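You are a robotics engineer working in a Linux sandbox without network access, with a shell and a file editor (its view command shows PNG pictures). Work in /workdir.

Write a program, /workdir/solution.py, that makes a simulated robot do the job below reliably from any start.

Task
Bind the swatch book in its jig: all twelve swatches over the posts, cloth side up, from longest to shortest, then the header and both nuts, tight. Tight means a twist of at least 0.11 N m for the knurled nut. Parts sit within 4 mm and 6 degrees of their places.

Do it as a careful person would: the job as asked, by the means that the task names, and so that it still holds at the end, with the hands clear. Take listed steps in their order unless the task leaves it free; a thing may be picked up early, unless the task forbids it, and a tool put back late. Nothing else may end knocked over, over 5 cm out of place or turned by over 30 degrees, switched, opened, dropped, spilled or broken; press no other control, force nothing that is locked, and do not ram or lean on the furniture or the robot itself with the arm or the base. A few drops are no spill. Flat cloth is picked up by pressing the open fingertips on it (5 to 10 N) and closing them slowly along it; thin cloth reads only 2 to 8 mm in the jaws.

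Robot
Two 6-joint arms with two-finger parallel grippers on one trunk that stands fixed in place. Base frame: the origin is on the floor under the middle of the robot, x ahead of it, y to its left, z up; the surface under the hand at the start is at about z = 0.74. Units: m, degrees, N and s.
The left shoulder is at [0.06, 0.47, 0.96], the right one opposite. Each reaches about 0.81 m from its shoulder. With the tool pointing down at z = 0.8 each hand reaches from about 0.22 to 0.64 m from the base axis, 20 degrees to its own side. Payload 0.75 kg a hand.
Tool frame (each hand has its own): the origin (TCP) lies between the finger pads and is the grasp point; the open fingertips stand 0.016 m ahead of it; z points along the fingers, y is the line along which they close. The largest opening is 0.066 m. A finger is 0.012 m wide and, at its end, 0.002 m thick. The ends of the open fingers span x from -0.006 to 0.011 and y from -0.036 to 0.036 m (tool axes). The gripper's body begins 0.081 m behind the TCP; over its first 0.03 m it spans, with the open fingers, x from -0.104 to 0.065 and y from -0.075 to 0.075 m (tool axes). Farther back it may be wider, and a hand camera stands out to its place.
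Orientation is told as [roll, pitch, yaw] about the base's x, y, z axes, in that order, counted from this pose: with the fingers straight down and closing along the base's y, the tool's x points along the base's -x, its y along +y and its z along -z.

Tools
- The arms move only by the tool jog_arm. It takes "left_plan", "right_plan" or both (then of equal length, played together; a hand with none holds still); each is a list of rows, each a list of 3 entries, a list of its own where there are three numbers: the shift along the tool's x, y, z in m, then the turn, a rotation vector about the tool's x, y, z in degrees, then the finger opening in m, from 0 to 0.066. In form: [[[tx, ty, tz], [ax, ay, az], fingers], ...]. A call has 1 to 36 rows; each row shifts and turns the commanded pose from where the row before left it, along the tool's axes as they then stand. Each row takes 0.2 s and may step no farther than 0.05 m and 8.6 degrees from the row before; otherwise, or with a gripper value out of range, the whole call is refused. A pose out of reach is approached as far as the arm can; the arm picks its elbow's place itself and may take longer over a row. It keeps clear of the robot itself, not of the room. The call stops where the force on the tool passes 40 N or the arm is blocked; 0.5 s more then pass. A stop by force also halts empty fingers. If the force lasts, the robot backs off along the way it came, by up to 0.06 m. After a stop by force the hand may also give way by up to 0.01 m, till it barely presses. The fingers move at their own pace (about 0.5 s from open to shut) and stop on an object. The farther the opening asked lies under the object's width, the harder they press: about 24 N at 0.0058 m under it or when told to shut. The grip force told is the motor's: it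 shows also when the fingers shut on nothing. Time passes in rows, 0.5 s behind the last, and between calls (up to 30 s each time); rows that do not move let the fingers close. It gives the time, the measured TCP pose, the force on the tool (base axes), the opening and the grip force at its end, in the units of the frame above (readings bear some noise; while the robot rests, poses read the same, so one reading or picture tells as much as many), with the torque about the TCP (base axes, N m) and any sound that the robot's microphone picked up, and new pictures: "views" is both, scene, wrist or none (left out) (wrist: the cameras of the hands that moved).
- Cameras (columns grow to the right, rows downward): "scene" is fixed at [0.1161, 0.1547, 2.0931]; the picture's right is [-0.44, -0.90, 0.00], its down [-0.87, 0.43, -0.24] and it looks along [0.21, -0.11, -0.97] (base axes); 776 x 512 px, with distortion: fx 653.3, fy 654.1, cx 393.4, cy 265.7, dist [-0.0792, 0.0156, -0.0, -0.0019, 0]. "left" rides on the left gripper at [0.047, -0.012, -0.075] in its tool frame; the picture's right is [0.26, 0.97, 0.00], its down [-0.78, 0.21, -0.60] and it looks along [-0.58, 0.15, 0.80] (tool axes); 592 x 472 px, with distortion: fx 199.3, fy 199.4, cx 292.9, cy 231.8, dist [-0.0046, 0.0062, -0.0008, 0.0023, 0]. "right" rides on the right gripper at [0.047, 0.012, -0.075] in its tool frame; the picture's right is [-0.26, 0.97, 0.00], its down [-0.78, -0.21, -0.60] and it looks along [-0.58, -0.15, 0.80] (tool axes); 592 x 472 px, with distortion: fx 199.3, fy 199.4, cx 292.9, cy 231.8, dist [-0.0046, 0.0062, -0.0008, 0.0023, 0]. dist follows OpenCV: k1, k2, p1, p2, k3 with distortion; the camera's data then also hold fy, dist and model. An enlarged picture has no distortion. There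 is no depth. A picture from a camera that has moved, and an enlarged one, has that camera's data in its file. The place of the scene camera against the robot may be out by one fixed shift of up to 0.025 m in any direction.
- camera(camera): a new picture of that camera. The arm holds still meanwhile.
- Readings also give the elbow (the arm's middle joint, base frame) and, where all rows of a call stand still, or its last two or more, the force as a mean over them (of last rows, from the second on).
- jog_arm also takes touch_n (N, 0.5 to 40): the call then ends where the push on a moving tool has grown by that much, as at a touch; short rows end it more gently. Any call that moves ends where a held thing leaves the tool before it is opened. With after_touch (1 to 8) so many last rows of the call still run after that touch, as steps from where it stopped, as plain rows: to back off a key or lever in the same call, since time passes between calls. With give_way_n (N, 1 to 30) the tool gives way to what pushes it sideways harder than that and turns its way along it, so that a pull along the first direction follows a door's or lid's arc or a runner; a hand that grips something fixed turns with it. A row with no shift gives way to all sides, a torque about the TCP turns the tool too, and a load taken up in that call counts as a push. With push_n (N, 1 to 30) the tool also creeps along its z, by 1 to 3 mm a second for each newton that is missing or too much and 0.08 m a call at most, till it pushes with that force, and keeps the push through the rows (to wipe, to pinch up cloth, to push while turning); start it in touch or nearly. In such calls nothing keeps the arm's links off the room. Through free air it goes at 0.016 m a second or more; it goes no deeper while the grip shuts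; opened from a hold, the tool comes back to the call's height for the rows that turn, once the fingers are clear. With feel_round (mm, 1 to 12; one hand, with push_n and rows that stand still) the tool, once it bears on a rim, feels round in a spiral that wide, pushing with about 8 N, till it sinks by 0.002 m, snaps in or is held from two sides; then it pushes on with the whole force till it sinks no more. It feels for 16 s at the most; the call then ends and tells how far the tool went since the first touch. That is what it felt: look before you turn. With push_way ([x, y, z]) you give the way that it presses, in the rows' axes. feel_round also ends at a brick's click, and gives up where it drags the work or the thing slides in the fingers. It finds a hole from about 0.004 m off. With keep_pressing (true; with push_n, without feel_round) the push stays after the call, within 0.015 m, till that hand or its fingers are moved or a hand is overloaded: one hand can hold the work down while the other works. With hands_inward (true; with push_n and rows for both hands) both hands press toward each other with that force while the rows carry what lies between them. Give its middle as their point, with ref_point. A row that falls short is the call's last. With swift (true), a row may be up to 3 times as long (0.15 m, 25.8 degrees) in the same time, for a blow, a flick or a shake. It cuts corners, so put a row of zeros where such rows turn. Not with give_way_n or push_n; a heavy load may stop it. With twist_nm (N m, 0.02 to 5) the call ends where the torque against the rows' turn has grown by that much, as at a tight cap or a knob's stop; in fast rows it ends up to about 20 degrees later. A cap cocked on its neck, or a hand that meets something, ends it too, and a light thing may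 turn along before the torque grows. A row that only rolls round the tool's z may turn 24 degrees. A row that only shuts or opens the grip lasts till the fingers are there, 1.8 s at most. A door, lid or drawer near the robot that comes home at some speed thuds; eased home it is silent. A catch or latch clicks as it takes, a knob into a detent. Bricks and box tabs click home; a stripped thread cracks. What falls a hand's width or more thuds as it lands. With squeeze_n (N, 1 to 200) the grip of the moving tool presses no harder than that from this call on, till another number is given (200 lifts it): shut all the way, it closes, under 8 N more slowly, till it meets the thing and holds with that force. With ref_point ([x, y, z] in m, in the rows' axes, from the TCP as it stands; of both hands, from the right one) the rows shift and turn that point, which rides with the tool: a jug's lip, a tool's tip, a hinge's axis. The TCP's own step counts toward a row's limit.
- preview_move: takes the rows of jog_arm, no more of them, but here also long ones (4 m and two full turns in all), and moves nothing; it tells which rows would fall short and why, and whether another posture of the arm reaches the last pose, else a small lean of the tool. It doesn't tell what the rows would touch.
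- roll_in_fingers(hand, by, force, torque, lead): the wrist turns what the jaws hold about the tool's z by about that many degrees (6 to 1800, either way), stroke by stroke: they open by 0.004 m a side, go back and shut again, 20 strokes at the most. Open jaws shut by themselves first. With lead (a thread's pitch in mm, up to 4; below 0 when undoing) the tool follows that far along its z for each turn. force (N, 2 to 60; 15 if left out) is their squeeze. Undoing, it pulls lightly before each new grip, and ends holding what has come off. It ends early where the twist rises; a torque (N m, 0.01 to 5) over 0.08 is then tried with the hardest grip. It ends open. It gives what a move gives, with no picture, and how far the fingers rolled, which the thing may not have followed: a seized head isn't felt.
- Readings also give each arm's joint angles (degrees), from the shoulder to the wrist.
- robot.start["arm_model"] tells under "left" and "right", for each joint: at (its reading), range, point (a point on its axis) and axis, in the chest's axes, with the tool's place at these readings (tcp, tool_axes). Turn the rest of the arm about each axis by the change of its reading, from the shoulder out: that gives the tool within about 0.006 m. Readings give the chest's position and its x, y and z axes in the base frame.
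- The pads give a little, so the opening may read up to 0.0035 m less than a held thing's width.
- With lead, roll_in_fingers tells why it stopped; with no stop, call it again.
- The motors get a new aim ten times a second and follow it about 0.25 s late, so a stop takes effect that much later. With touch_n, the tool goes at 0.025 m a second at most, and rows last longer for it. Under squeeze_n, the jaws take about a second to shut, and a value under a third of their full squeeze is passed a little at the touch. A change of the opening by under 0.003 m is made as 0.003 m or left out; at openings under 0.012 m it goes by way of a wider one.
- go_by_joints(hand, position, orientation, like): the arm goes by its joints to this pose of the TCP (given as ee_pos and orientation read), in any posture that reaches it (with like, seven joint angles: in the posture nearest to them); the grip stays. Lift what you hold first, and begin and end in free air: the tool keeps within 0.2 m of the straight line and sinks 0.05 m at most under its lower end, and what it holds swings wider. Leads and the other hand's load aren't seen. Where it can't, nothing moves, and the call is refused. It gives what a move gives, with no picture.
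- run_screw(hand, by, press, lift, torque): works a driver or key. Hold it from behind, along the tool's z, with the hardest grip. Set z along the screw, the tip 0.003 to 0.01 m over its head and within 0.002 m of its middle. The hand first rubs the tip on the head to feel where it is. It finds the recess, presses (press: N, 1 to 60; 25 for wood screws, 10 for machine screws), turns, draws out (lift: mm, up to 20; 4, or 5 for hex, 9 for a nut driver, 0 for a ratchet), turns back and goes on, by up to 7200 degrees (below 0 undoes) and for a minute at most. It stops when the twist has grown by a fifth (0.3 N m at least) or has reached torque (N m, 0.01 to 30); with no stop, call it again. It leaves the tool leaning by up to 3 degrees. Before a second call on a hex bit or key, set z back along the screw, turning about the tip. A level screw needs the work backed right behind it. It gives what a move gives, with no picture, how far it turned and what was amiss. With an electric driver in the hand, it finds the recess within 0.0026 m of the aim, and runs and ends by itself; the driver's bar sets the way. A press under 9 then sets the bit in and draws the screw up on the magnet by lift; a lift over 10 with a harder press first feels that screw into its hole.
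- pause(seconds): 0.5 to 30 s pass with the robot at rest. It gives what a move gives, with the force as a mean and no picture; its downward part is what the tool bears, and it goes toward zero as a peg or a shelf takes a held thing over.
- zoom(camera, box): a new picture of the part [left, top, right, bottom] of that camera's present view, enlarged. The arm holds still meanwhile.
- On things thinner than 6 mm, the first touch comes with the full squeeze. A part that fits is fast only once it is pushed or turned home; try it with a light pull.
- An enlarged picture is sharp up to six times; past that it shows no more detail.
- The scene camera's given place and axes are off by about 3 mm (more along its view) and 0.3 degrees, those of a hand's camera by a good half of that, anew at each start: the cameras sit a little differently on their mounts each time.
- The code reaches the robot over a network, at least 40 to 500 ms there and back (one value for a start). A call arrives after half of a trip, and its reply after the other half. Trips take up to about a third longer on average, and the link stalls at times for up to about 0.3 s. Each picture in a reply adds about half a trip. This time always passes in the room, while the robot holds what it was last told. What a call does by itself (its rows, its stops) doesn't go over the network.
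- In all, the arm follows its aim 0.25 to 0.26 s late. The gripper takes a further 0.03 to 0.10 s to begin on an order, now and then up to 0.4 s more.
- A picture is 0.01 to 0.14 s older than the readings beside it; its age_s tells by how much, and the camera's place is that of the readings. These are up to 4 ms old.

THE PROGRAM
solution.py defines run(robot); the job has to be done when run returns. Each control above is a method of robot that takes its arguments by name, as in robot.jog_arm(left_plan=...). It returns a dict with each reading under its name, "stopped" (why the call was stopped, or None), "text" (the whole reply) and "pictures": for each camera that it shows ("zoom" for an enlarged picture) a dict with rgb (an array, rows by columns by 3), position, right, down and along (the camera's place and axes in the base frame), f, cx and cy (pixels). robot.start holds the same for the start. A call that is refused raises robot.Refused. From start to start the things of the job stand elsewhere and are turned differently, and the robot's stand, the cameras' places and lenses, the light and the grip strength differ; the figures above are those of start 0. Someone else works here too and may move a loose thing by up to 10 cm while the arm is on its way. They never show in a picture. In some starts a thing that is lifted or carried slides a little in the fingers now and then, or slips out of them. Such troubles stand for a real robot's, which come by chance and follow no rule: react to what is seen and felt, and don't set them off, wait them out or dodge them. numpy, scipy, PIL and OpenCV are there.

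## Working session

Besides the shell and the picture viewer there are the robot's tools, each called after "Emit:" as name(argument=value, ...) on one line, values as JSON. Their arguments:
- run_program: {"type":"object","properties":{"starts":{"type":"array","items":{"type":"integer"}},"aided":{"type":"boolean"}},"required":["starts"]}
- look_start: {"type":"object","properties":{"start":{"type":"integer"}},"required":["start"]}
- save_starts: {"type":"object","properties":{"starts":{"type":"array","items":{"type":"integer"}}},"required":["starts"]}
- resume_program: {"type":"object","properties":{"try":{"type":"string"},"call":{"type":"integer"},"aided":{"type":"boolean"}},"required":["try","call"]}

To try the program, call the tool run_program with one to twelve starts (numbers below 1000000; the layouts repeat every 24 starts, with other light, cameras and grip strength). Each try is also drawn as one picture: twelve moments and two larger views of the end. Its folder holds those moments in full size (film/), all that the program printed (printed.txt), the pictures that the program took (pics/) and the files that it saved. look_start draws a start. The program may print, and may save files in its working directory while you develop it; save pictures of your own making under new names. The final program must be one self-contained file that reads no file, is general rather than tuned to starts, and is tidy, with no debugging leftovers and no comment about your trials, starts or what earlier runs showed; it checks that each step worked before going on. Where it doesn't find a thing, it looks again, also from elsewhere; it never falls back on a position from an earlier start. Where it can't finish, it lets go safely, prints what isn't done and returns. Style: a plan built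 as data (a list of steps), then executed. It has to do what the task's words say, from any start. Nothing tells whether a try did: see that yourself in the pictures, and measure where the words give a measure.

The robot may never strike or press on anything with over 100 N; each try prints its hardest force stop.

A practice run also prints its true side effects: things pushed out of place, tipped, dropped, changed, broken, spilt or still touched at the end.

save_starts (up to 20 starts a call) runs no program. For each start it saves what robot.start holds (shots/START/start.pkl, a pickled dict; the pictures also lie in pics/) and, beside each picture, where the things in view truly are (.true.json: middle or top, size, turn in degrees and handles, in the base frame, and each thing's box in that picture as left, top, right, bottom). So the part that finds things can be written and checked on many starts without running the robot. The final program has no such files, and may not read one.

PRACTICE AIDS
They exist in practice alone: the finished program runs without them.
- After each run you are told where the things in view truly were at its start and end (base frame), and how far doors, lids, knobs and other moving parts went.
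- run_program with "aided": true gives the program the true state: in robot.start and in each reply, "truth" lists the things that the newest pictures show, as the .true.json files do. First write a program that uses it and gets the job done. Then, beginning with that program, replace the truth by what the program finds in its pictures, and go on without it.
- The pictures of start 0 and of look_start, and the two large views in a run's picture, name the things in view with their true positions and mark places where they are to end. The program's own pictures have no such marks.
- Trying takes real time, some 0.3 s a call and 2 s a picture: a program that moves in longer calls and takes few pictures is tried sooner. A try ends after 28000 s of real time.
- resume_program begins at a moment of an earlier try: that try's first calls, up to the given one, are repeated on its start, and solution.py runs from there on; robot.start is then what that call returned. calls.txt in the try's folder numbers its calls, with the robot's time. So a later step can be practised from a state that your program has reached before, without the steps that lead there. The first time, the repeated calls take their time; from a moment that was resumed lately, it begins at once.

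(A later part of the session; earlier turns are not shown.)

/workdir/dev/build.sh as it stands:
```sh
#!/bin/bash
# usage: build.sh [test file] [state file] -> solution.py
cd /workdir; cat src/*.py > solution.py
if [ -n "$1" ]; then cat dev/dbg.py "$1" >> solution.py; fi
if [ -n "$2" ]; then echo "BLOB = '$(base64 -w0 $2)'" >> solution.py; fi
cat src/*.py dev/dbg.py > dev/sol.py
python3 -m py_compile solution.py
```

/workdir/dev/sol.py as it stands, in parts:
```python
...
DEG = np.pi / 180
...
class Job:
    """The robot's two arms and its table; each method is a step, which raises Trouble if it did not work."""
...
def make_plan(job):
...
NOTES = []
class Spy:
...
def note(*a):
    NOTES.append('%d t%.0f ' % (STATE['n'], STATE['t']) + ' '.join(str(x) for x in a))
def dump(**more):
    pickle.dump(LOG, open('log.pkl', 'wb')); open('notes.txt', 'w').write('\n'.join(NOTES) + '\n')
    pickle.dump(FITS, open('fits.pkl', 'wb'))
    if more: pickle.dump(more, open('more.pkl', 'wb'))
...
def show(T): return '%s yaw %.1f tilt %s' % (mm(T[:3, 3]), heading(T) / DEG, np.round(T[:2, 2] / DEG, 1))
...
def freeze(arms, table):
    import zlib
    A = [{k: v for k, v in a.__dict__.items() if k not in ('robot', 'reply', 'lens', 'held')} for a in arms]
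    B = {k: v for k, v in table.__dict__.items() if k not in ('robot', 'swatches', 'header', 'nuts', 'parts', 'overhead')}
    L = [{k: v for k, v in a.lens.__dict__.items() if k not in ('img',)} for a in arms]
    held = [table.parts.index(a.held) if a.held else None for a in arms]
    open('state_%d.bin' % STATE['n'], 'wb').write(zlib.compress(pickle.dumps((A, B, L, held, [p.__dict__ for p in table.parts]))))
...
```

Emit:
run_program(starts=[324,325,326,327,328,329,330,331,332,333,334,342])

```text
start 324: the program ran to its end; ended at 1787 s after 1042 calls; force stops 0; side effects: none; picture: runs/050_start324/film.png
truly, at the start (base frame, m): black swatch middle [0.362, -0.074, 0.756], turned -100.0 degrees; brown swatch middle [0.362, 0.393, 0.756], turned -89.0 degrees; red swatch middle [0.346, -0.161, 0.756], turned -100.0 degrees; orange swatch middle [0.363, 0.305, 0.756], turned -89.0 degrees; yellow swatch middle [0.331, -0.248, 0.756], turned -100.0 degrees; green swatch middle [0.364, 0.217, 0.756], turned -89.0 degrees; teal swatch middle [0.519, -0.192, 0.756], turned -100.0 degrees; blue swatch middle [0.538, 0.306, 0.756], turned -89.0 degrees; purple swatch middle [0.534, -0.106, 0.756], turned -100.0 degrees; pink swatch middle [0.503, -0.279, 0.756], turned -100.0 degrees; beige swatch middle [0.537, 0.394, 0.756], turned -89.0 degrees; white swatch middle [0.539, 0.218, 0.756], turned -89.0 degrees; book header middle [0.287, 0.128, 0.745], turned 84.0 degrees; knurled nut middle [0.612, 0.0, 0.748], turned -176.0 degrees; knurled nut middle [0.687, -0.106, 0.748], turned -111.0 degrees; swatch book back middle [0.452, 0.07, 0.791], turned -90.0 degrees
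truly, at the end (base frame, m): black swatch middle [0.456, 0.071, 0.757], turned -90.0 degrees; brown swatch middle [0.459, 0.072, 0.762], turned -90.0 degrees; red swatch middle [0.465, 0.071, 0.767], turned -90.0 degrees; orange swatch middle [0.469, 0.072, 0.772], turned -90.0 degrees; yellow swatch middle [0.474, 0.071, 0.777], turned -90.0 degrees; green swatch middle [0.48, 0.072, 0.782], turned -90.0 degrees; teal swatch middle [0.485, 0.071, 0.787], turned -90.0 degrees; blue swatch middle [0.489, 0.072, 0.792], turned -91.0 degrees; purple swatch middle [0.495, 0.071, 0.797], turned -90.0 degrees; pink swatch middle [0.499, 0.071, 0.802], turned -90.0 degrees; beige swatch middle [0.504, 0.072, 0.807], turned -90.0 degrees; white swatch middle [0.51, 0.072, 0.812], turned -90.0 degrees; book header middle [0.52, 0.072, 0.819], turned -91.0 degrees; knurled nut middle [0.529, 0.091, 0.832], turned -126.0 degrees; knurled nut middle [0.529, 0.051, 0.832], turned 49.0 degrees
Trouble with the step 'put swatch 9 over the posts': stopped in row 13 (left hand): the held thing left the tool; the commanded pose is now the measured one
The book is bound.

start 325: the program ran to its end; ended at 1391 s after 937 calls; force stops 0; side effects: none; picture: runs/050_start325/film.png
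truly, at the start (base frame, m): black swatch middle [0.355, -0.103, 0.756], turned -86.0 degrees; brown swatch middle [0.417, 0.353, 0.756], turned -95.0 degrees; red swatch middle [0.36, -0.19, 0.756], turned -86.0 degrees; orange swatch middle [0.41, 0.265, 0.756], turned -95.0 degrees; yellow swatch middle [0.366, -0.278, 0.756], turned -86.0 degrees; green swatch middle [0.402, 0.177, 0.756], turned -95.0 degrees; teal swatch middle [0.535, -0.179, 0.756], turned -86.0 degrees; blue swatch middle [0.584, 0.251, 0.756], turned -95.0 degrees; purple swatch middle [0.529, -0.091, 0.756], turned -86.0 degrees; pink swatch middle [0.54, -0.267, 0.756], turned -86.0 degrees; beige swatch middle [0.591, 0.339, 0.756], turned -95.0 degrees; white swatch middle [0.577, 0.163, 0.756], turned -95.0 degrees; book header middle [0.279, 0.114, 0.745], turned 113.0 degrees; knurled nut middle [0.677, -0.223, 0.748], turned -42.0 degrees; knurled nut middle [0.639, -0.169, 0.748], turned 136.0 degrees; swatch book back middle [0.452, 0.02, 0.791], turned -90.0 degrees
truly, at the end (base frame, m): black swatch middle [0.453, 0.021, 0.757], turned -91.0 degrees; brown swatch middle [0.459, 0.021, 0.762], turned -91.0 degrees; red swatch middle [0.463, 0.02, 0.767], turned -91.0 degrees; orange swatch middle [0.469, 0.02, 0.772], turned -91.0 degrees; yellow swatch middle [0.474, 0.022, 0.777], turned -92.0 degrees; green swatch middle [0.479, 0.022, 0.782], turned -92.0 degrees; teal swatch middle [0.483, 0.022, 0.787], turned -92.0 degrees; blue swatch middle [0.488, 0.021, 0.792], turned -93.0 degrees; purple swatch middle [0.493, 0.022, 0.797], turned -93.0 degrees; pink swatch middle [0.498, 0.021, 0.802], turned -93.0 degrees; beige swatch middle [0.503, 0.021, 0.807],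 turned -93.0 degrees; white swatch middle [0.508, 0.021, 0.812], turned -93.0 degrees; book header middle [0.519, 0.02, 0.819], turned -92.0 degrees; knurled nut middle [0.527, -0.001, 0.832], turned -10.0 degrees; knurled nut middle [0.528, 0.039, 0.832], turned 142.0 degrees
Trouble with the step 'put swatch 3 over the posts': swatch 3 sits too far askew in the fingers
The book is bound.

start 326: the program ran to its end; ended at 1500 s after 953 calls; force stops 0; side effects: none; picture: runs/050_start326/film.png
truly, at the start (base frame, m): black swatch middle [0.376, -0.158, 0.756], turned -88.0 degrees; brown swatch middle [0.422, 0.271, 0.756], turned -99.0 degrees; red swatch middle [0.379, -0.246, 0.756], turned -88.0 degrees; orange swatch middle [0.409, 0.184, 0.756], turned -99.0 degrees; yellow swatch middle [0.383, -0.334, 0.756], turned -88.0 degrees; green swatch middle [0.396, 0.097, 0.756], turned -99.0 degrees; teal swatch middle [0.554, -0.239, 0.756], turned -88.0 degrees; blue swatch middle [0.582, 0.158, 0.756], turned -99.0 degrees; purple swatch middle [0.551, -0.151, 0.756], turned -88.0 degrees; pink swatch middle [0.558, -0.327, 0.756], turned -88.0 degrees; beige swatch middle [0.595, 0.245, 0.756], turned -99.0 degrees; white swatch middle [0.569, 0.071, 0.756], turned -99.0 degrees; book header middle [0.277, 0.047, 0.745], turned -137.0 degrees; knurled nut middle [0.663, -0.07, 0.748], turned 39.0 degrees; knurled nut middle [0.647, -0.265, 0.748], turned 122.0 degrees; ribbed board middle [0.467, -0.242, 0.747], turned -88.0 degrees
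truly, at the end (base frame, m): black swatch middle [0.453, -0.031, 0.757], turned -90.0 degrees; brown swatch middle [0.458, -0.028, 0.762], turned -91.0 degrees; red swatch middle [0.463, -0.029, 0.767], turned -91.0 degrees; orange swatch middle [0.468, -0.029, 0.772], turned -91.0 degrees; yellow swatch middle [0.473, -0.029, 0.777], turned -91.0 degrees; green swatch middle [0.479, -0.031, 0.782], turned -90.0 degrees; teal swatch middle [0.483, -0.029, 0.787], turned -91.0 degrees; blue swatch middle [0.488, -0.031, 0.792], turned -90.0 degrees; purple swatch middle [0.493, -0.03, 0.797], turned -90.0 degrees; pink swatch middle [0.498, -0.029, 0.802], turned -91.0 degrees; beige swatch middle [0.503, -0.03, 0.807], turned -91.0 degrees; white swatch middle [0.508, -0.03, 0.812], turned -91.0 degrees; book header middle [0.518, -0.03, 0.819], turned -91.0 degrees; knurled nut middle [0.528, -0.01, 0.832], turned 93.0 degrees; knurled nut middle [0.527, -0.05, 0.832], turned 160.0 degrees
The book is bound.

start 327: the program ran to its end; ended at 72 s after 46 calls; force stops 0; side effects: none; picture: runs/050_start327/film.png
truly, at the start (base frame, m): black swatch middle [0.413, -0.019, 0.756], turned -109.0 degrees; brown swatch middle [0.403, 0.432, 0.756], turned -85.0 degrees; red swatch middle [0.385, -0.103, 0.756], turned -109.0 degrees; orange swatch middle [0.41, 0.344, 0.756], turned -85.0 degrees; yellow swatch middle [0.356, -0.186, 0.756], turned -109.0 degrees; green swatch middle [0.418, 0.257, 0.756], turned -85.0 degrees; teal swatch middle [0.55, -0.159, 0.756], turned -109.0 degrees; blue swatch middle [0.585, 0.36, 0.756], turned -85.0 degrees; purple swatch middle [0.578, -0.075, 0.756], turned -109.0 degrees; pink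 swatch middle [0.522, -0.242, 0.756], turned -109.0 degrees; beige swatch middle [0.577, 0.447, 0.756], turned -85.0 degrees; white swatch middle [0.592, 0.272, 0.756], turned -85.0 degrees; book header middle [0.303, 0.19, 0.745], turned 144.0 degrees; knurled nut middle [0.598, 0.058, 0.748], turned -85.0 degrees; knurled nut middle [0.559, 0.189, 0.748], turned 29.0 degrees; swatch book back middle [0.452, 0.12, 0.791], turned -90.0 degrees
truly, at the end (base frame, m): black swatch middle [0.413, -0.019, 0.756], turned -109.0 degrees; brown swatch middle [0.403, 0.432, 0.756], turned -85.0 degrees; red swatch middle [0.385, -0.103, 0.756], turned -109.0 degrees; orange swatch middle [0.41, 0.344, 0.756], turned -85.0 degrees; yellow swatch middle [0.356, -0.186, 0.756], turned -109.0 degrees; green swatch middle [0.418, 0.257, 0.756], turned -85.0 degrees; teal swatch middle [0.55, -0.159, 0.756], turned -109.0 degrees; blue swatch middle [0.585, 0.36, 0.756], turned -85.0 degrees; purple swatch middle [0.578, -0.075, 0.756], turned -109.0 degrees; pink swatch middle [0.522, -0.242, 0.756], turned -109.0 degrees; beige swatch middle [0.577, 0.447, 0.756], turned -85.0 degrees; white swatch middle [0.592, 0.272, 0.756], turned -85.0 degrees; book header middle [0.303, 0.19, 0.745], turned 144.0 degrees; knurled nut middle [0.598, 0.058, 0.748], turned -85.0 degrees; knurled nut middle [0.559, 0.189, 0.748], turned 29.0 degrees; ribbed board middle [0.467, -0.131, 0.747], turned -109.0 degrees
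Trouble with the step 'locate the right hand': a pose is out of reach
Trouble with the step 'locate the right hand': a pose is out of reach
Trouble with the step 'locate the right hand': a pose is out of reach
Trouble with the step 'locate the right hand': a pose is out of reach
Trouble with the step 'locate the right hand': a pose is out of reach
Trouble with the step 'take the hands clear': a pose is out of reach
Trouble with the step 'take the hands clear': a pose is out of reach
Trouble with the step 'take the hands clear': a pose is out of reach
Not done: locate the right hand; look the table over; clear the ground round the jig; put swatch 1 over the posts; put swatch 2 over the posts; put swatch 3 over the posts; put swatch 4 over the posts; put swatch 5 over the posts; put swatch 6 over the posts; put swatch 7 over the posts; put swatch 8 over the posts; put swatch 9 over the posts; put swatch 10 over the posts; put swatch 11 over the posts; put swatch 12 over the posts; put the header over the posts; screw the left nut down; tighten the left nut; screw the right nut down; tighten the right nut; retighten the left nut; retighten the right nut; check the book

start 328: the program ran to its end; ended at 1460 s after 854 calls; force stops 0; side effects: none; picture: runs/050_start328/film.png
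truly, at the start (base frame, m): black swatch middle [0.35, -0.125, 0.756], turned -88.0 degrees; brown swatch middle [0.397, 0.346, 0.756], turned -110.0 degrees; red swatch middle [0.352, -0.213, 0.756], turned -88.0 degrees; orange swatch middle [0.366, 0.263, 0.756], turned -110.0 degrees; yellow swatch middle [0.355, -0.301, 0.756], turned -88.0 degrees; green swatch middle [0.336, 0.181, 0.756], turned -110.0 degrees; teal swatch middle [0.527, -0.208, 0.756], turned -88.0 degrees; blue swatch middle [0.53, 0.203, 0.756], turned -110.0 degrees; purple swatch middle [0.525, -0.12, 0.756], turned -88.0 degrees; pink swatch middle [0.53, -0.296, 0.756], turned -88.0 degrees; beige swatch middle [0.561, 0.286, 0.756], turned -110.0 degrees; white swatch middle [0.5, 0.12, 0.756], turned -110.0 degrees; book header middle [0.298, 0.006, 0.745], turned -165.0 degrees; knurled nut middle [0.638, -0.202, 0.748], turned -126.0 degrees; knurled nut middle [0.628, 0.198, 0.748], turned -98.0 degrees; swatch book back middle [0.452, 0.02, 0.791], turned -90.0 degrees
truly, at the end (base frame, m): black swatch middle [0.454, 0.021, 0.757], turned -91.0 degrees; brown swatch middle [0.459, 0.022, 0.762], turned -92.0 degrees; red swatch middle [0.464, 0.019, 0.767], turned -90.0 degrees; orange swatch middle [0.469, 0.019, 0.772], turned -90.0 degrees; yellow swatch middle [0.474, 0.019, 0.777], turned -90.0 degrees; green swatch middle [0.478, 0.02, 0.782], turned -91.0 degrees; teal swatch middle [0.484, 0.02, 0.787], turned -91.0 degrees; blue swatch middle [0.489, 0.02, 0.792], turned -91.0 degrees; purple swatch middle [0.494, 0.019, 0.797], turned -91.0 degrees; pink swatch middle [0.499, 0.019, 0.802], turned -91.0 degrees; beige swatch middle [0.504, 0.02, 0.807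], turned -91.0 degrees; white swatch middle [0.509, 0.02, 0.812], turned -91.0 degrees; book header middle [0.518, 0.02, 0.819], turned -91.0 degrees; knurled nut middle [0.528, -0.001, 0.832], turned -75.0 degrees; knurled nut middle [0.528, 0.039, 0.832], turned -101.0 degrees
The book is bound.

start 329: the program ran to its end; ended at 2191 s after 1074 calls; force stops 0; side effects: none; picture: runs/050_start329/film.png
truly, at the start (base frame, m): black swatch middle [0.424, -0.063, 0.756], turned -72.0 degrees; brown swatch middle [0.401, 0.441, 0.756], turned -77.0 degrees; red swatch middle [0.451, -0.147, 0.756], turned -72.0 degrees; orange swatch middle [0.422, 0.355, 0.756], turned -77.0 degrees; yellow swatch middle [0.479, -0.231, 0.756], turned -72.0 degrees; green swatch middle [0.442, 0.269, 0.756], turned -77.0 degrees; teal swatch middle [0.617, -0.092, 0.756], turned -72.0 degrees; blue swatch middle [0.592, 0.395, 0.756], turned -77.0 degrees; purple swatch middle [0.59, -0.009, 0.756], turned -72.0 degrees; pink swatch middle [0.645, -0.176, 0.756], turned -72.0 degrees; beige swatch middle [0.572, 0.481, 0.756], turned -77.0 degrees; white swatch middle [0.612, 0.309, 0.756], turned -77.0 degrees; book header middle [0.657, 0.172, 0.745], turned -110.0 degrees; knurled nut middle [0.679, 0.091, 0.748], turned 4.0 degrees; knurled nut middle [0.58, 0.198, 0.748], turned -42.0 degrees; swatch book back middle [0.502, 0.12, 0.791], turned -90.0 degrees
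truly, at the end (base frame, m): black swatch middle [0.503, 0.12, 0.757], turned -90.0 degrees; brown swatch middle [0.508, 0.121, 0.762], turned -91.0 degrees; red swatch middle [0.514, 0.121, 0.767], turned -91.0 degrees; orange swatch middle [0.518, 0.12, 0.772], turned -90.0 degrees; yellow swatch middle [0.524, 0.12, 0.777], turned -90.0 degrees; green swatch middle [0.528, 0.12, 0.782], turned -90.0 degrees; teal swatch middle [0.533, 0.12, 0.787], turned -90.0 degrees; blue swatch middle [0.538, 0.12, 0.792], turned -90.0 degrees; purple swatch middle [0.543, 0.12, 0.797], turned -90.0 degrees; pink swatch middle [0.548, 0.12, 0.802], turned -90.0 degrees; beige swatch middle [0.553, 0.12, 0.807], turned -90.0 degrees; white swatch middle [0.558, 0.12, 0.812], turned -90.0 degrees; book header middle [0.568, 0.121, 0.819], turned -91.0 degrees; knurled nut middle [0.578, 0.14, 0.832], turned 72.0 degrees; knurled nut middle [0.577, 0.1, 0.832], turned -25.0 degrees
Trouble with the step 'locate the right hand': a pose is out of reach
Trouble with the step 'put swatch 8 over the posts': swatch 8 sits too far askew in the fingers
The book is bound.

start 330: the program ran to its end; ended at 1764 s after 1064 calls; force stops 0; side effects: none; picture: runs/050_start330/film.png
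truly, at the start (base frame, m): black swatch middle [0.344, -0.184, 0.756], turned -83.0 degrees; brown swatch middle [0.372, 0.308, 0.756], turned -100.0 degrees; red swatch middle [0.356, -0.271, 0.756], turned -83.0 degrees; orange swatch middle [0.356, 0.221, 0.756], turned -100.0 degrees; yellow swatch middle [0.367, -0.359, 0.756], turned -83.0 degrees; green swatch middle [0.34, 0.135, 0.756], turned -100.0 degrees; teal swatch middle [0.529, -0.249, 0.756], turned -83.0 degrees; blue swatch middle [0.528, 0.19, 0.756], turned -100.0 degrees; purple swatch middle [0.518, -0.161, 0.756], turned -83.0 degrees; pink swatch middle [0.541, -0.336, 0.756], turned -83.0 degrees; beige swatch middle [0.544, 0.277, 0.756], turned -100.0 degrees; white swatch middle [0.512, 0.104, 0.756], turned -100.0 degrees; book header middle [0.241, -0.021, 0.745], turned 85.0 degrees; knurled nut middle [0.566, 0.027, 0.748], turned -99.0 degrees; knurled nut middle [0.532, -0.023, 0.748], turned 32.0 degrees; ribbed board middle [0.442, -0.26, 0.747], turned -83.0 degrees
truly, at the end (base frame, m): black swatch middle [0.404, -0.028, 0.757], turned -92.0 degrees; brown swatch middle [0.41, -0.028, 0.762], turned -92.0 degrees; red swatch middle [0.415, -0.03, 0.767], turned -91.0 degrees; orange swatch middle [0.42, -0.03, 0.772], turned -91.0 degrees; yellow swatch middle [0.424, -0.03, 0.777], turned -91.0 degrees; green swatch middle [0.429, -0.03, 0.782], turned -91.0 degrees; teal swatch middle [0.434, -0.03, 0.787], turned -91.0 degrees; blue swatch middle [0.439, -0.03, 0.792], turned -91.0 degrees; purple swatch middle [0.444, -0.03, 0.797], turned -91.0 degrees; pink swatch middle [0.449, -0.03, 0.802], turned -91.0 degrees; beige swatch middle [0.454, -0.031, 0.807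], turned -91.0 degrees; white swatch middle [0.459, -0.03, 0.812], turned -92.0 degrees; book header middle [0.469, -0.03, 0.819], turned -92.0 degrees; knurled nut middle [0.478, -0.011, 0.832], turned -73.0 degrees; knurled nut middle [0.478, -0.051, 0.832], turned 31.0 degrees
Trouble with the step 'screw the right nut down': the right nut did not go onto its post
Trouble with the step 'screw the right nut down': the right nut did not go onto its post
The book is bound.

start 331: the program ran to its end; ended at 1351 s after 922 calls; force stops 0; side effects: none; picture: runs/050_start331/film.png
truly, at the start (base frame, m): black swatch middle [0.341, -0.068, 0.756], turned -89.0 degrees; brown swatch middle [0.358, 0.37, 0.756], turned -98.0 degrees; red swatch middle [0.342, -0.156, 0.756], turned -89.0 degrees; orange swatch middle [0.345, 0.283, 0.756], turned -98.0 degrees; yellow swatch middle [0.343, -0.244, 0.756], turned -89.0 degrees; green swatch middle [0.333, 0.196, 0.756], turned -98.0 degrees; teal swatch middle [0.517, -0.154, 0.756], turned -89.0 degrees; blue swatch middle [0.519, 0.258, 0.756], turned -98.0 degrees; purple swatch middle [0.516, -0.066, 0.756], turned -89.0 degrees; pink swatch middle [0.518, -0.242, 0.756], turned -89.0 degrees; beige swatch middle [0.531, 0.345, 0.756], turned -98.0 degrees; white swatch middle [0.506, 0.171, 0.756], turned -98.0 degrees; book header middle [0.248, 0.03, 0.745], turned -178.0 degrees; knurled nut middle [0.598, -0.046, 0.748], turned 125.0 degrees; knurled nut middle [0.549, 0.058, 0.748], turned 16.0 degrees; ribbed board middle [0.429, -0.155, 0.747], turned -89.0 degrees
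truly, at the end (base frame, m): black swatch middle [0.405, 0.07, 0.757], turned -89.0 degrees; brown swatch middle [0.409, 0.071, 0.762], turned -90.0 degrees; red swatch middle [0.414, 0.07, 0.767], turned -90.0 degrees; orange swatch middle [0.419, 0.071, 0.772], turned -90.0 degrees; yellow swatch middle [0.425, 0.07, 0.777], turned -89.0 degrees; green swatch middle [0.429, 0.071, 0.782], turned -91.0 degrees; teal swatch middle [0.435, 0.071, 0.787], turned -90.0 degrees; blue swatch middle [0.44, 0.07, 0.792], turned -90.0 degrees; purple swatch middle [0.444, 0.07, 0.797], turned -90.0 degrees; pink swatch middle [0.449, 0.071, 0.802], turned -90.0 degrees; beige swatch middle [0.455, 0.071, 0.807], turned -90.0 degrees; white swatch middle [0.459, 0.071, 0.812], turned -90.0 degrees; book header middle [0.469, 0.071, 0.819], turned -90.0 degrees; knurled nut middle [0.479, 0.051, 0.832], turned 122.0 degrees; knurled nut middle [0.479, 0.091, 0.832], turned 76.0 degrees; swatch book back middle [0.403, 0.071, 0.791], turned -90.0 degrees
The book is bound.

start 332: the program ran to its end; ended at 1784 s after 908 calls; force stops 0; side effects: none; picture: runs/050_start332/film.png
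truly, at the start (base frame, m): black swatch middle [0.35, -0.107, 0.756], turned -84.0 degrees; brown swatch middle [0.399, 0.377, 0.756], turned -103.0 degrees; red swatch middle [0.359, -0.194, 0.756], turned -84.0 degrees; orange swatch middle [0.379, 0.291, 0.756], turned -103.0 degrees; yellow swatch middle [0.367, -0.282, 0.756], turned -84.0 degrees; green swatch middle [0.358, 0.205, 0.756], turned -103.0 degrees; teal swatch middle [0.533, -0.177, 0.756], turned -84.0 degrees; blue swatch middle [0.549, 0.251, 0.756], turned -103.0 degrees; purple swatch middle [0.524, -0.09, 0.756], turned -84.0 degrees; pink swatch middle [0.541, -0.265, 0.756], turned -84.0 degrees; beige swatch middle [0.569, 0.337, 0.756], turned -103.0 degrees; white swatch middle [0.529, 0.165, 0.756], turned -103.0 degrees; book header middle [0.301, 0.004, 0.745], turned -25.0 degrees; knurled nut middle [0.603, -0.096, 0.748], turned -131.0 degrees; knurled nut middle [0.623, -0.239, 0.748], turned -158.0 degrees; swatch book back middle [0.452, 0.02, 0.791], turned -90.0 degrees
truly, at the end (base frame, m): black swatch middle [0.455, 0.024, 0.757], turned -93.0 degrees; brown swatch middle [0.46, 0.023, 0.762], turned -93.0 degrees; red swatch middle [0.464, 0.02, 0.767], turned -90.0 degrees; orange swatch middle [0.47, 0.02, 0.772], turned -91.0 degrees; yellow swatch middle [0.474, 0.022, 0.777], turned -92.0 degrees; green swatch middle [0.479, 0.022, 0.782], turned -92.0 degrees; teal swatch middle [0.484, 0.021, 0.787], turned -92.0 degrees; blue swatch middle [0.489, 0.021, 0.792], turned -92.0 degrees; purple swatch middle [0.495, 0.021, 0.797], turned -92.0 degrees; pink swatch middle [0.5, 0.02, 0.802], turned -92.0 degrees; beige swatch middle [0.505, 0.02, 0.807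], turned -92.0 degrees; white swatch middle [0.509, 0.021, 0.812], turned -92.0 degrees; book header middle [0.519, 0.02, 0.819], turned -92.0 degrees; knurled nut middle [0.529, 0.039, 0.832], turned -126.0 degrees; knurled nut middle [0.528, -0.001, 0.832], turned -94.0 degrees
Trouble with the step 'put swatch 3 over the posts': swatch 3 sits too far askew in the fingers
The book is bound.

start 333: the program ran to its end; ended at 1489 s after 937 calls; force stops 0; side effects: none; picture: runs/050_start333/film.png
truly, at the start (base frame, m): black swatch middle [0.367, -0.049, 0.756], turned -95.0 degrees; brown swatch middle [0.374, 0.401, 0.756], turned -88.0 degrees; red swatch middle [0.36, -0.136, 0.756], turned -95.0 degrees; orange swatch middle [0.377, 0.313, 0.756], turned -88.0 degrees; yellow swatch middle [0.352, -0.224, 0.756], turned -95.0 degrees; green swatch middle [0.379, 0.225, 0.756], turned -88.0 degrees; teal swatch middle [0.534, -0.151, 0.756], turned -95.0 degrees; blue swatch middle [0.552, 0.318, 0.756], turned -88.0 degrees; purple swatch middle [0.541, -0.063, 0.756], turned -95.0 degrees; pink swatch middle [0.527, -0.239, 0.756], turned -95.0 degrees; beige swatch middle [0.549, 0.406, 0.756], turned -88.0 degrees; white swatch middle [0.554, 0.23, 0.756], turned -88.0 degrees; book header middle [0.294, 0.031, 0.745], turned 174.0 degrees; knurled nut middle [0.577, 0.1, 0.748], turned 164.0 degrees; knurled nut middle [0.664, -0.144, 0.748], turned -20.0 degrees; ribbed board middle [0.447, -0.144, 0.747], turned -95.0 degrees
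truly, at the end (base frame, m): black swatch middle [0.454, 0.071, 0.757], turned -91.0 degrees; brown swatch middle [0.458, 0.071, 0.762], turned -91.0 degrees; red swatch middle [0.463, 0.071, 0.767], turned -91.0 degrees; orange swatch middle [0.468, 0.071, 0.772], turned -91.0 degrees; yellow swatch middle [0.475, 0.07, 0.777], turned -90.0 degrees; green swatch middle [0.479, 0.07, 0.782], turned -91.0 degrees; teal swatch middle [0.484, 0.07, 0.787], turned -91.0 degrees; blue swatch middle [0.489, 0.071, 0.792], turned -92.0 degrees; purple swatch middle [0.494, 0.069, 0.797], turned -90.0 degrees; pink swatch middle [0.499, 0.069, 0.802], turned -90.0 degrees; beige swatch middle [0.504, 0.07, 0.807], turned -91.0 degrees; white swatch middle [0.509, 0.07, 0.812], turned -91.0 degrees; book header middle [0.519, 0.07, 0.819], turned -92.0 degrees; knurled nut middle [0.528, 0.089, 0.832], turned 132.0 degrees; knurled nut middle [0.528, 0.049, 0.832], turned 14.0 degrees
Trouble with the step 'screw the right nut down': the right nut is not where it was
The book is bound.

start 334: the program ran to its end; ended at 1711 s after 1072 calls; force stops 0; side effects: none; picture: runs/050_start334/film.png
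truly, at the start (base frame, m): black swatch middle [0.397, -0.08, 0.756], turned -87.0 degrees; brown swatch middle [0.462, 0.4, 0.756], turned -96.0 degrees; red swatch middle [0.402, -0.168, 0.756], turned -87.0 degrees; orange swatch middle [0.454, 0.313, 0.756], turned -96.0 degrees; yellow swatch middle [0.407, -0.256, 0.756], turned -87.0 degrees; green swatch middle [0.445, 0.225, 0.756], turned -96.0 degrees; teal swatch middle [0.577, -0.159, 0.756], turned -87.0 degrees; blue swatch middle [0.628, 0.295, 0.756], turned -96.0 degrees; purple swatch middle [0.572, -0.071, 0.756], turned -87.0 degrees; pink swatch middle [0.581, -0.247, 0.756], turned -87.0 degrees; beige swatch middle [0.637, 0.383, 0.756], turned -96.0 degrees; white swatch middle [0.619, 0.208, 0.756], turned -96.0 degrees; book header middle [0.355, 0.125, 0.745], turned 124.0 degrees; knurled nut middle [0.715, -0.214, 0.748], turned 81.0 degrees; knurled nut middle [0.653, 0.107, 0.748], turned 50.0 degrees; swatch book back middle [0.502, 0.07, 0.791], turned -90.0 degrees
truly, at the end (base frame, m): black swatch middle [0.505, 0.07, 0.757], turned -91.0 degrees; brown swatch middle [0.51, 0.07, 0.762], turned -91.0 degrees; red swatch middle [0.515, 0.07, 0.767], turned -91.0 degrees; orange swatch middle [0.519, 0.07, 0.772], turned -91.0 degrees; yellow swatch middle [0.525, 0.07, 0.777], turned -90.0 degrees; green swatch middle [0.53, 0.07, 0.782], turned -91.0 degrees; teal swatch middle [0.534, 0.071, 0.787], turned -91.0 degrees; blue swatch middle [0.54, 0.071, 0.792], turned -92.0 degrees; purple swatch middle [0.545, 0.07, 0.797], turned -91.0 degrees; pink swatch middle [0.549, 0.071, 0.802], turned -92.0 degrees; beige swatch middle [0.555, 0.071, 0.807], turned -91.0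 degrees; white swatch middle [0.559, 0.071, 0.812], turned -92.0 degrees; book header middle [0.569, 0.071, 0.819], turned -92.0 degrees; knurled nut middle [0.578, 0.049, 0.832], turned 128.0 degrees; knurled nut middle [0.579, 0.089, 0.832], turned 114.0 degrees
Trouble with the step 'put swatch 1 over the posts': stopped in row 17 (left hand): the held thing left the tool; the commanded pose is now the measured one
The book is bound.

start 342: the program ran to its end; ended at 1616 s after 1055 calls; force stops 0; side effects: none; picture: runs/050_start342/film.png
truly, at the start (base frame, m): black swatch middle [0.372, -0.071, 0.756], turned -100.0 degrees; brown swatch middle [0.365, 0.39, 0.756], turned -75.0 degrees; red swatch middle [0.357, -0.158, 0.756], turned -100.0 degrees; orange swatch middle [0.388, 0.305, 0.756], turned -75.0 degrees; yellow swatch middle [0.341, -0.244, 0.756], turned -100.0 degrees; green swatch middle [0.411, 0.22, 0.756], turned -75.0 degrees; teal swatch middle [0.529, -0.188, 0.756], turned -100.0 degrees; blue swatch middle [0.557, 0.35, 0.756], turned -75.0 degrees; purple swatch middle [0.544, -0.102, 0.756], turned -100.0 degrees; pink swatch middle [0.513, -0.275, 0.756], turned -100.0 degrees; beige swatch middle [0.534, 0.435, 0.756], turned -75.0 degrees; white swatch middle [0.58, 0.265, 0.756], turned -75.0 degrees; book header middle [0.303, 0.038, 0.745], turned 132.0 degrees; knurled nut middle [0.574, 0.019, 0.748], turned -156.0 degrees; knurled nut middle [0.613, 0.037, 0.748], turned 49.0 degrees; ribbed board middle [0.443, -0.173, 0.747], turned -100.0 degrees
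truly, at the end (base frame, m): black swatch middle [0.454, 0.071, 0.757], turned -92.0 degrees; brown swatch middle [0.458, 0.071, 0.762], turned -91.0 degrees; red swatch middle [0.464, 0.07, 0.767], turned -91.0 degrees; orange swatch middle [0.468, 0.071, 0.772], turned -91.0 degrees; yellow swatch middle [0.474, 0.069, 0.777], turned -91.0 degrees; green swatch middle [0.479, 0.069, 0.782], turned -91.0 degrees; teal swatch middle [0.483, 0.069, 0.787], turned -91.0 degrees; blue swatch middle [0.489, 0.069, 0.792], turned -91.0 degrees; purple swatch middle [0.494, 0.069, 0.797], turned -91.0 degrees; pink swatch middle [0.498, 0.069, 0.802], turned -91.0 degrees; beige swatch middle [0.504, 0.07, 0.807], turned -92.0 degrees; white swatch middle [0.509, 0.069, 0.812], turned -90.0 degrees; book header middle [0.518, 0.069, 0.819], turned -91.0 degrees; knurled nut middle [0.527, 0.049, 0.832], turned -56.0 degrees; knurled nut middle [0.528, 0.089, 0.832], turned 45.0 degrees
The book is bound.
```

```bash
cd /workdir && cat > dev/t_first.py <<'EOF'

def run(robot):
    job = Job(Spy(robot))
    try:
        for step in make_plan(job)[:5]:
            note('==== STEP', step.what)
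            step.action(*step.args)
    except Exception:
        print(traceback.format_exc())
        for a in job.arms: print(a.name, np.round(a.q / DEG, 1), show(a.pose), a.in_step, a.reply['text'][:300], np.round(a.limits / DEG).tolist())
        freeze(job.arms, job.table)
    dump(); print('\n'.join(NOTES))
EOF
dev/build.sh dev/t_first.py; cat runs/050_start327/calls.txt | tail -25; head -60 runs/050_start329/calls.txt | tail -40
```

```text
22 41.3 s jog_arm
23 41.3 s camera
24 44.0 s jog_arm
25 44.1 s camera
26 47.0 s jog_arm
27 47.1 s camera
28 52.0 s jog_arm
29 55.8 s jog_arm
30 55.9 s camera
31 58.8 s jog_arm
32 58.8 s camera
33 61.2 s jog_arm
34 62.0 s go_by_joints
35 62.8 s jog_arm
36 63.6 s go_by_joints
37 64.4 s jog_arm
38 65.2 s go_by_joints
39 66.0 s jog_arm
40 66.8 s go_by_joints
41 67.7 s jog_arm
42 68.5 s go_by_joints
43 69.3 s jog_arm
44 70.1 s go_by_joints
45 70.9 s jog_arm
46 71.7 s go_by_joints
21 56.0 s camera
22 59.7 s jog_arm
23 60.3 s camera
24 63.7 s jog_arm
25 64.2 s camera
26 67.6 s jog_arm
27 68.2 s camera
28 73.5 s jog_arm
29 78.1 s jog_arm
30 78.6 s camera
31 81.8 s jog_arm
32 82.3 s camera
33 86.3 s jog_arm
34 86.8 s camera
35 88.7 s jog_arm
36 90.4 s jog_arm
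37 96.2 s jog_arm
38 96.8 s camera
39 97.8 s zoom
40 98.8 s zoom
41 99.8 s zoom
42 100.8 s zoom
43 101.8 s zoom
44 102.9 s zoom
45 116.6 s jog_arm
46 117.1 s camera
47 120.3 s jog_arm
48 120.8 s camera
49 124.0 s jog_arm
50 124.5 s camera
51 127.5 s jog_arm
52 128.2 s camera
53 132.8 s jog_arm
54 133.2 s camera
55 138.5 s jog_arm
56 138.9 s camera
57 142.6 s jog_arm
58 143.2 s camera
59 146.4 s jog_arm
60 147.0 s camera
```

Emit:
run_program(starts=[327,329], aided=true)

```text
start 327: the program ran to its end; ended at 84 s after 54 calls; force stops 0; side effects: none; picture: runs/051_start327/film.png
truly, at the start (base frame, m): black swatch middle [0.413, -0.019, 0.756], turned -109.0 degrees; brown swatch middle [0.403, 0.432, 0.756], turned -85.0 degrees; red swatch middle [0.385, -0.103, 0.756], turned -109.0 degrees; orange swatch middle [0.41, 0.344, 0.756], turned -85.0 degrees; yellow swatch middle [0.356, -0.186, 0.756], turned -109.0 degrees; green swatch middle [0.418, 0.257, 0.756], turned -85.0 degrees; teal swatch middle [0.55, -0.159, 0.756], turned -109.0 degrees; blue swatch middle [0.585, 0.36, 0.756], turned -85.0 degrees; purple swatch middle [0.578, -0.075, 0.756], turned -109.0 degrees; pink swatch middle [0.522, -0.242, 0.756], turned -109.0 degrees; beige swatch middle [0.577, 0.447, 0.756], turned -85.0 degrees; white swatch middle [0.592, 0.272, 0.756], turned -85.0 degrees; book header middle [0.303, 0.19, 0.745], turned 144.0 degrees; knurled nut middle [0.598, 0.058, 0.748], turned -85.0 degrees; knurled nut middle [0.559, 0.189, 0.748], turned 29.0 degrees; swatch book back middle [0.452, 0.12, 0.791], turned -90.0 degrees
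truly, at the end (base frame, m): black swatch middle [0.413, -0.019, 0.756], turned -109.0 degrees; brown swatch middle [0.403, 0.432, 0.756], turned -85.0 degrees; red swatch middle [0.385, -0.103, 0.756], turned -109.0 degrees; orange swatch middle [0.41, 0.344, 0.756], turned -85.0 degrees; yellow swatch middle [0.356, -0.186, 0.756], turned -109.0 degrees; green swatch middle [0.418, 0.257, 0.756], turned -85.0 degrees; teal swatch middle [0.55, -0.159, 0.756], turned -109.0 degrees; blue swatch middle [0.585, 0.36, 0.756], turned -85.0 degrees; purple swatch middle [0.578, -0.075, 0.756], turned -109.0 degrees; pink swatch middle [0.522, -0.242, 0.756], turned -109.0 degrees; beige swatch middle [0.577, 0.447, 0.756], turned -85.0 degrees; white swatch middle [0.592, 0.272, 0.756], turned -85.0 degrees; book header middle [0.303, 0.19, 0.745], turned 144.0 degrees; knurled nut middle [0.598, 0.058, 0.748], turned -85.0 degrees; knurled nut middle [0.559, 0.189, 0.748], turned 29.0 degrees
0 t0 ==== STEP take the arms out of the camera's view
2 t4 ==== STEP find the parts
9 t4 ==== STEP locate the left hand
11 t20 cal left 5 fingers 1.00 [0.6 0.5 0.5] before [ 3.8 -9.7 -2.2] rms 0.07
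13 t22 cal left 5 fingers 1.00 [0.6 0.6 0.8] before [-0.1  0.1  0.4] rms 0.08
15 t25 cal left 3 fingers 1.00 [0.6 0.6 0.9] before [0.1 2.7 0.6] rms 0.09
17 t28 cal left 5 fingers 1.00 [0.6 0.6 0.8] before [-0.5 -0.5 -0.5] rms 0.10
19 t32 cal left 2 fingers 1.00 [0.6 0.6 0.8] before [-0.9  0.1  1. ] rms 0.11
21 t36 cal left 2 fingers 1.00 [0.6 0.6 0.9] before [ 0.5 -0.6  0.5] rms 0.11
23 t40 cal left 4 fingers 0.99 [0.6 0.6 0.9] before [-0.8 -0.1  0.2] rms 0.12
25 t42 cal left 2 fingers 1.00 [0.6 0.6 0.8] before [-2.4  1.2  1. ] rms 0.14
27 t45 cal left 3 fingers 1.00 [0.6 0.6 0.8] before [ 0.7  1.1 -1.2] rms 0.15
27 t45 errors [ 0.62 -0.04 -0.02 -2.12  0.5   0.35] [-3.7  1.7  0. ] [ 0.21 -0.21 -0.19] [ 0.7 -0.  -0.1] [-0.03 -0.06 -0.   -0.3  -0.22 -0.14 -0.24  0.6 ]
27 t45 ==== STEP locate the right hand
30 t54 cal right 1 fingers 1.00 [-0.2 -0.9  0.5] before [-46.  -45.9  31.1] 
32 t56 cal right 0 fingers 1.00 [-0.3 -0.9  0.5] before None 
34 t59 cal right 3 fingers 1.00 [-0.2 -0.9  0.4] before [5.2 6.4 0.2] rms 0.08
36 t61 cal right 5 fingers 1.00 [-0.2 -0.9  0.4] before [-0.5  0.7 -0.5] rms 0.10
38 t65 cal right 2 fingers 0.97 [-0.3 -0.9  0.5] before [ 0.4  1.  -0.5] rms 0.10
40 t70 cal right 1 fingers 1.00 [-0.2 -0.9  0.4] before [-0.4 -0.7 -1.7] rms 0.10
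42 t73 cal right 3 fingers 0.99 [-0.2 -0.9  0.4] before [ 0.3 -0.3 -1. ] rms 0.09
44 t75 cal right 2 fingers 1.00 [-0.2 -0.9  0.4] before [ 0.4  0.7 -0.2] rms 0.11
46 t78 cal right 5 fingers 1.00 [-0.3 -0.9  0.4] before [-0.2  0.2  0.6] rms 0.13
46 t78 errors [ 0.27  0.08 -0.33 -1.4   1.46 -1.04] [-4.2  3.6 -0.5] [0.11 0.06 0.09] [ 0.6  0.2 -0.5] [-0.02  0.07 -0.   -0.29 -0.04 -0.18  0.08 -0.38]
46 t78 ==== STEP look the table over

start 329: the program ran to its end; ended at 120 s after 54 calls; force stops 0; side effects: none; picture: runs/051_start329/film.png
truly, at the start (base frame, m): black swatch middle [0.424, -0.063, 0.756], turned -72.0 degrees; brown swatch middle [0.401, 0.441, 0.756], turned -77.0 degrees; red swatch middle [0.451, -0.147, 0.756], turned -72.0 degrees; orange swatch middle [0.422, 0.355, 0.756], turned -77.0 degrees; yellow swatch middle [0.479, -0.231, 0.756], turned -72.0 degrees; green swatch middle [0.442, 0.269, 0.756], turned -77.0 degrees; teal swatch middle [0.617, -0.092, 0.756], turned -72.0 degrees; blue swatch middle [0.592, 0.395, 0.756], turned -77.0 degrees; purple swatch middle [0.59, -0.009, 0.756], turned -72.0 degrees; pink swatch middle [0.645, -0.176, 0.756], turned -72.0 degrees; beige swatch middle [0.572, 0.481, 0.756], turned -77.0 degrees; white swatch middle [0.612, 0.309, 0.756], turned -77.0 degrees; book header middle [0.657, 0.172, 0.745], turned -110.0 degrees; knurled nut middle [0.679, 0.091, 0.748], turned 4.0 degrees; knurled nut middle [0.58, 0.198, 0.748], turned -42.0 degrees; swatch book back middle [0.502, 0.12, 0.791], turned -90.0 degrees
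truly, at the end (base frame, m): black swatch middle [0.424, -0.063, 0.756], turned -72.0 degrees; brown swatch middle [0.401, 0.441, 0.756], turned -77.0 degrees; red swatch middle [0.451, -0.147, 0.756], turned -72.0 degrees; orange swatch middle [0.422, 0.355, 0.756], turned -77.0 degrees; yellow swatch middle [0.479, -0.231, 0.756], turned -72.0 degrees; green swatch middle [0.442, 0.269, 0.756], turned -77.0 degrees; teal swatch middle [0.617, -0.092, 0.756], turned -72.0 degrees; blue swatch middle [0.592, 0.395, 0.756], turned -77.0 degrees; purple swatch middle [0.59, -0.009, 0.756], turned -72.0 degrees; pink swatch middle [0.645, -0.176, 0.756], turned -72.0 degrees; beige swatch middle [0.572, 0.481, 0.756], turned -77.0 degrees; white swatch middle [0.612, 0.309, 0.756], turned -77.0 degrees; book header middle [0.657, 0.172, 0.745], turned -110.0 degrees; knurled nut middle [0.679, 0.091, 0.748], turned 4.0 degrees; knurled nut middle [0.58, 0.198, 0.748], turned -42.0 degrees
0 t0 ==== STEP take the arms out of the camera's view
2 t5 ==== STEP find the parts
9 t5 ==== STEP locate the left hand
11 t30 cal left 0 fingers 1.00 [ 0.7 -1.7 -0.9] before None 
13 t33 cal left 0 fingers 1.00 [ 0.8 -1.7 -1.2] before None 
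15 t37 cal left 3 fingers 1.00 [ 0.8 -1.6 -1.2] before [ 4.3  3.  -0.4] rms 0.10
17 t40 cal left 5 fingers 1.00 [ 0.7 -1.6 -1.1] before [ -1.8 -12.2  -0.3] rms 0.10
19 t46 cal left 2 fingers 0.97 [ 0.7 -1.7 -1.1] before [ 0.3 -1.3  0.1] rms 0.11
21 t51 cal left 2 fingers 1.00 [ 0.8 -1.6 -1.1] before [ 0.3 -1.4  2.8] rms 0.11
23 t56 cal left 4 fingers 0.99 [ 0.8 -1.7 -1.1] before [ 0.2 -2.  -0.5] rms 0.13
25 t59 cal left 3 fingers 1.00 [ 0.8 -1.6 -1.2] before [ 0.4 -0.7 -1.6] rms 0.15
27 t63 cal left 1 fingers 1.00 [ 0.8 -1.6 -1.1] before [ 0.5  1.4 -1.2] rms 0.15
27 t63 errors [ 0.63 -0.12  0.01 -1.85 -0.4   4.86] [-6.6  2.5 -0.1] [ 0.23 -0.12 -0.19] [ 0.7 -0.5  0.2] [-0.01 -0.05 -0.02 -0.14 -0.39  0.26 -0.16  0.48]
27 t63 ==== STEP locate the right hand
30 t74 cal right 5 fingers 1.00 [ 2.2 -0.5  1.4] before [ 3.9 -7.5 -1.6] rms 0.07
32 t77 cal right 0 fingers 1.00 [ 2.1 -0.5  1.4] before None rms 0.07
34 t81 cal right 0 fingers 1.00 [ 2.1 -0.5  1.4] before None rms 0.07
36 t84 cal right 4 fingers 1.00 [ 2.1 -0.5  1.4] before [-1.1 -0.7  0. ] rms 0.11
38 t89 cal right 1 fingers 0.97 [ 2.2 -0.5  1.5] before [0.  1.8 0.3] rms 0.11
40 t95 cal right 2 fingers 1.00 [ 2.2 -0.5  1.4] before [-0.2  0.2  0.5] rms 0.11
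42 t99 cal right 4 fingers 0.99 [ 2.1 -0.5  1.4] before [-0.4  0.9  1.3] rms 0.12
44 t103 cal right 3 fingers 1.00 [ 2.1 -0.5  1.4] before [ 0.1  0.5 -0.5] rms 0.11
46 t107 cal right 4 fingers 1.00 [ 2.2 -0.6  1.5] before [-0.   0.5  0.1] rms 0.11
46 t107 errors [-0.21 -0.15  0.23  0.41 -0.36 -1.76] [-8.4  3.5 -2.3] [ 0.   -0.26 -0.07] [ 0.9  0.  -0.1] [-0.01 -0.   -0.01 -0.    0.04 -0.38  0.16 -0.23]
46 t107 ==== STEP look the table over
```

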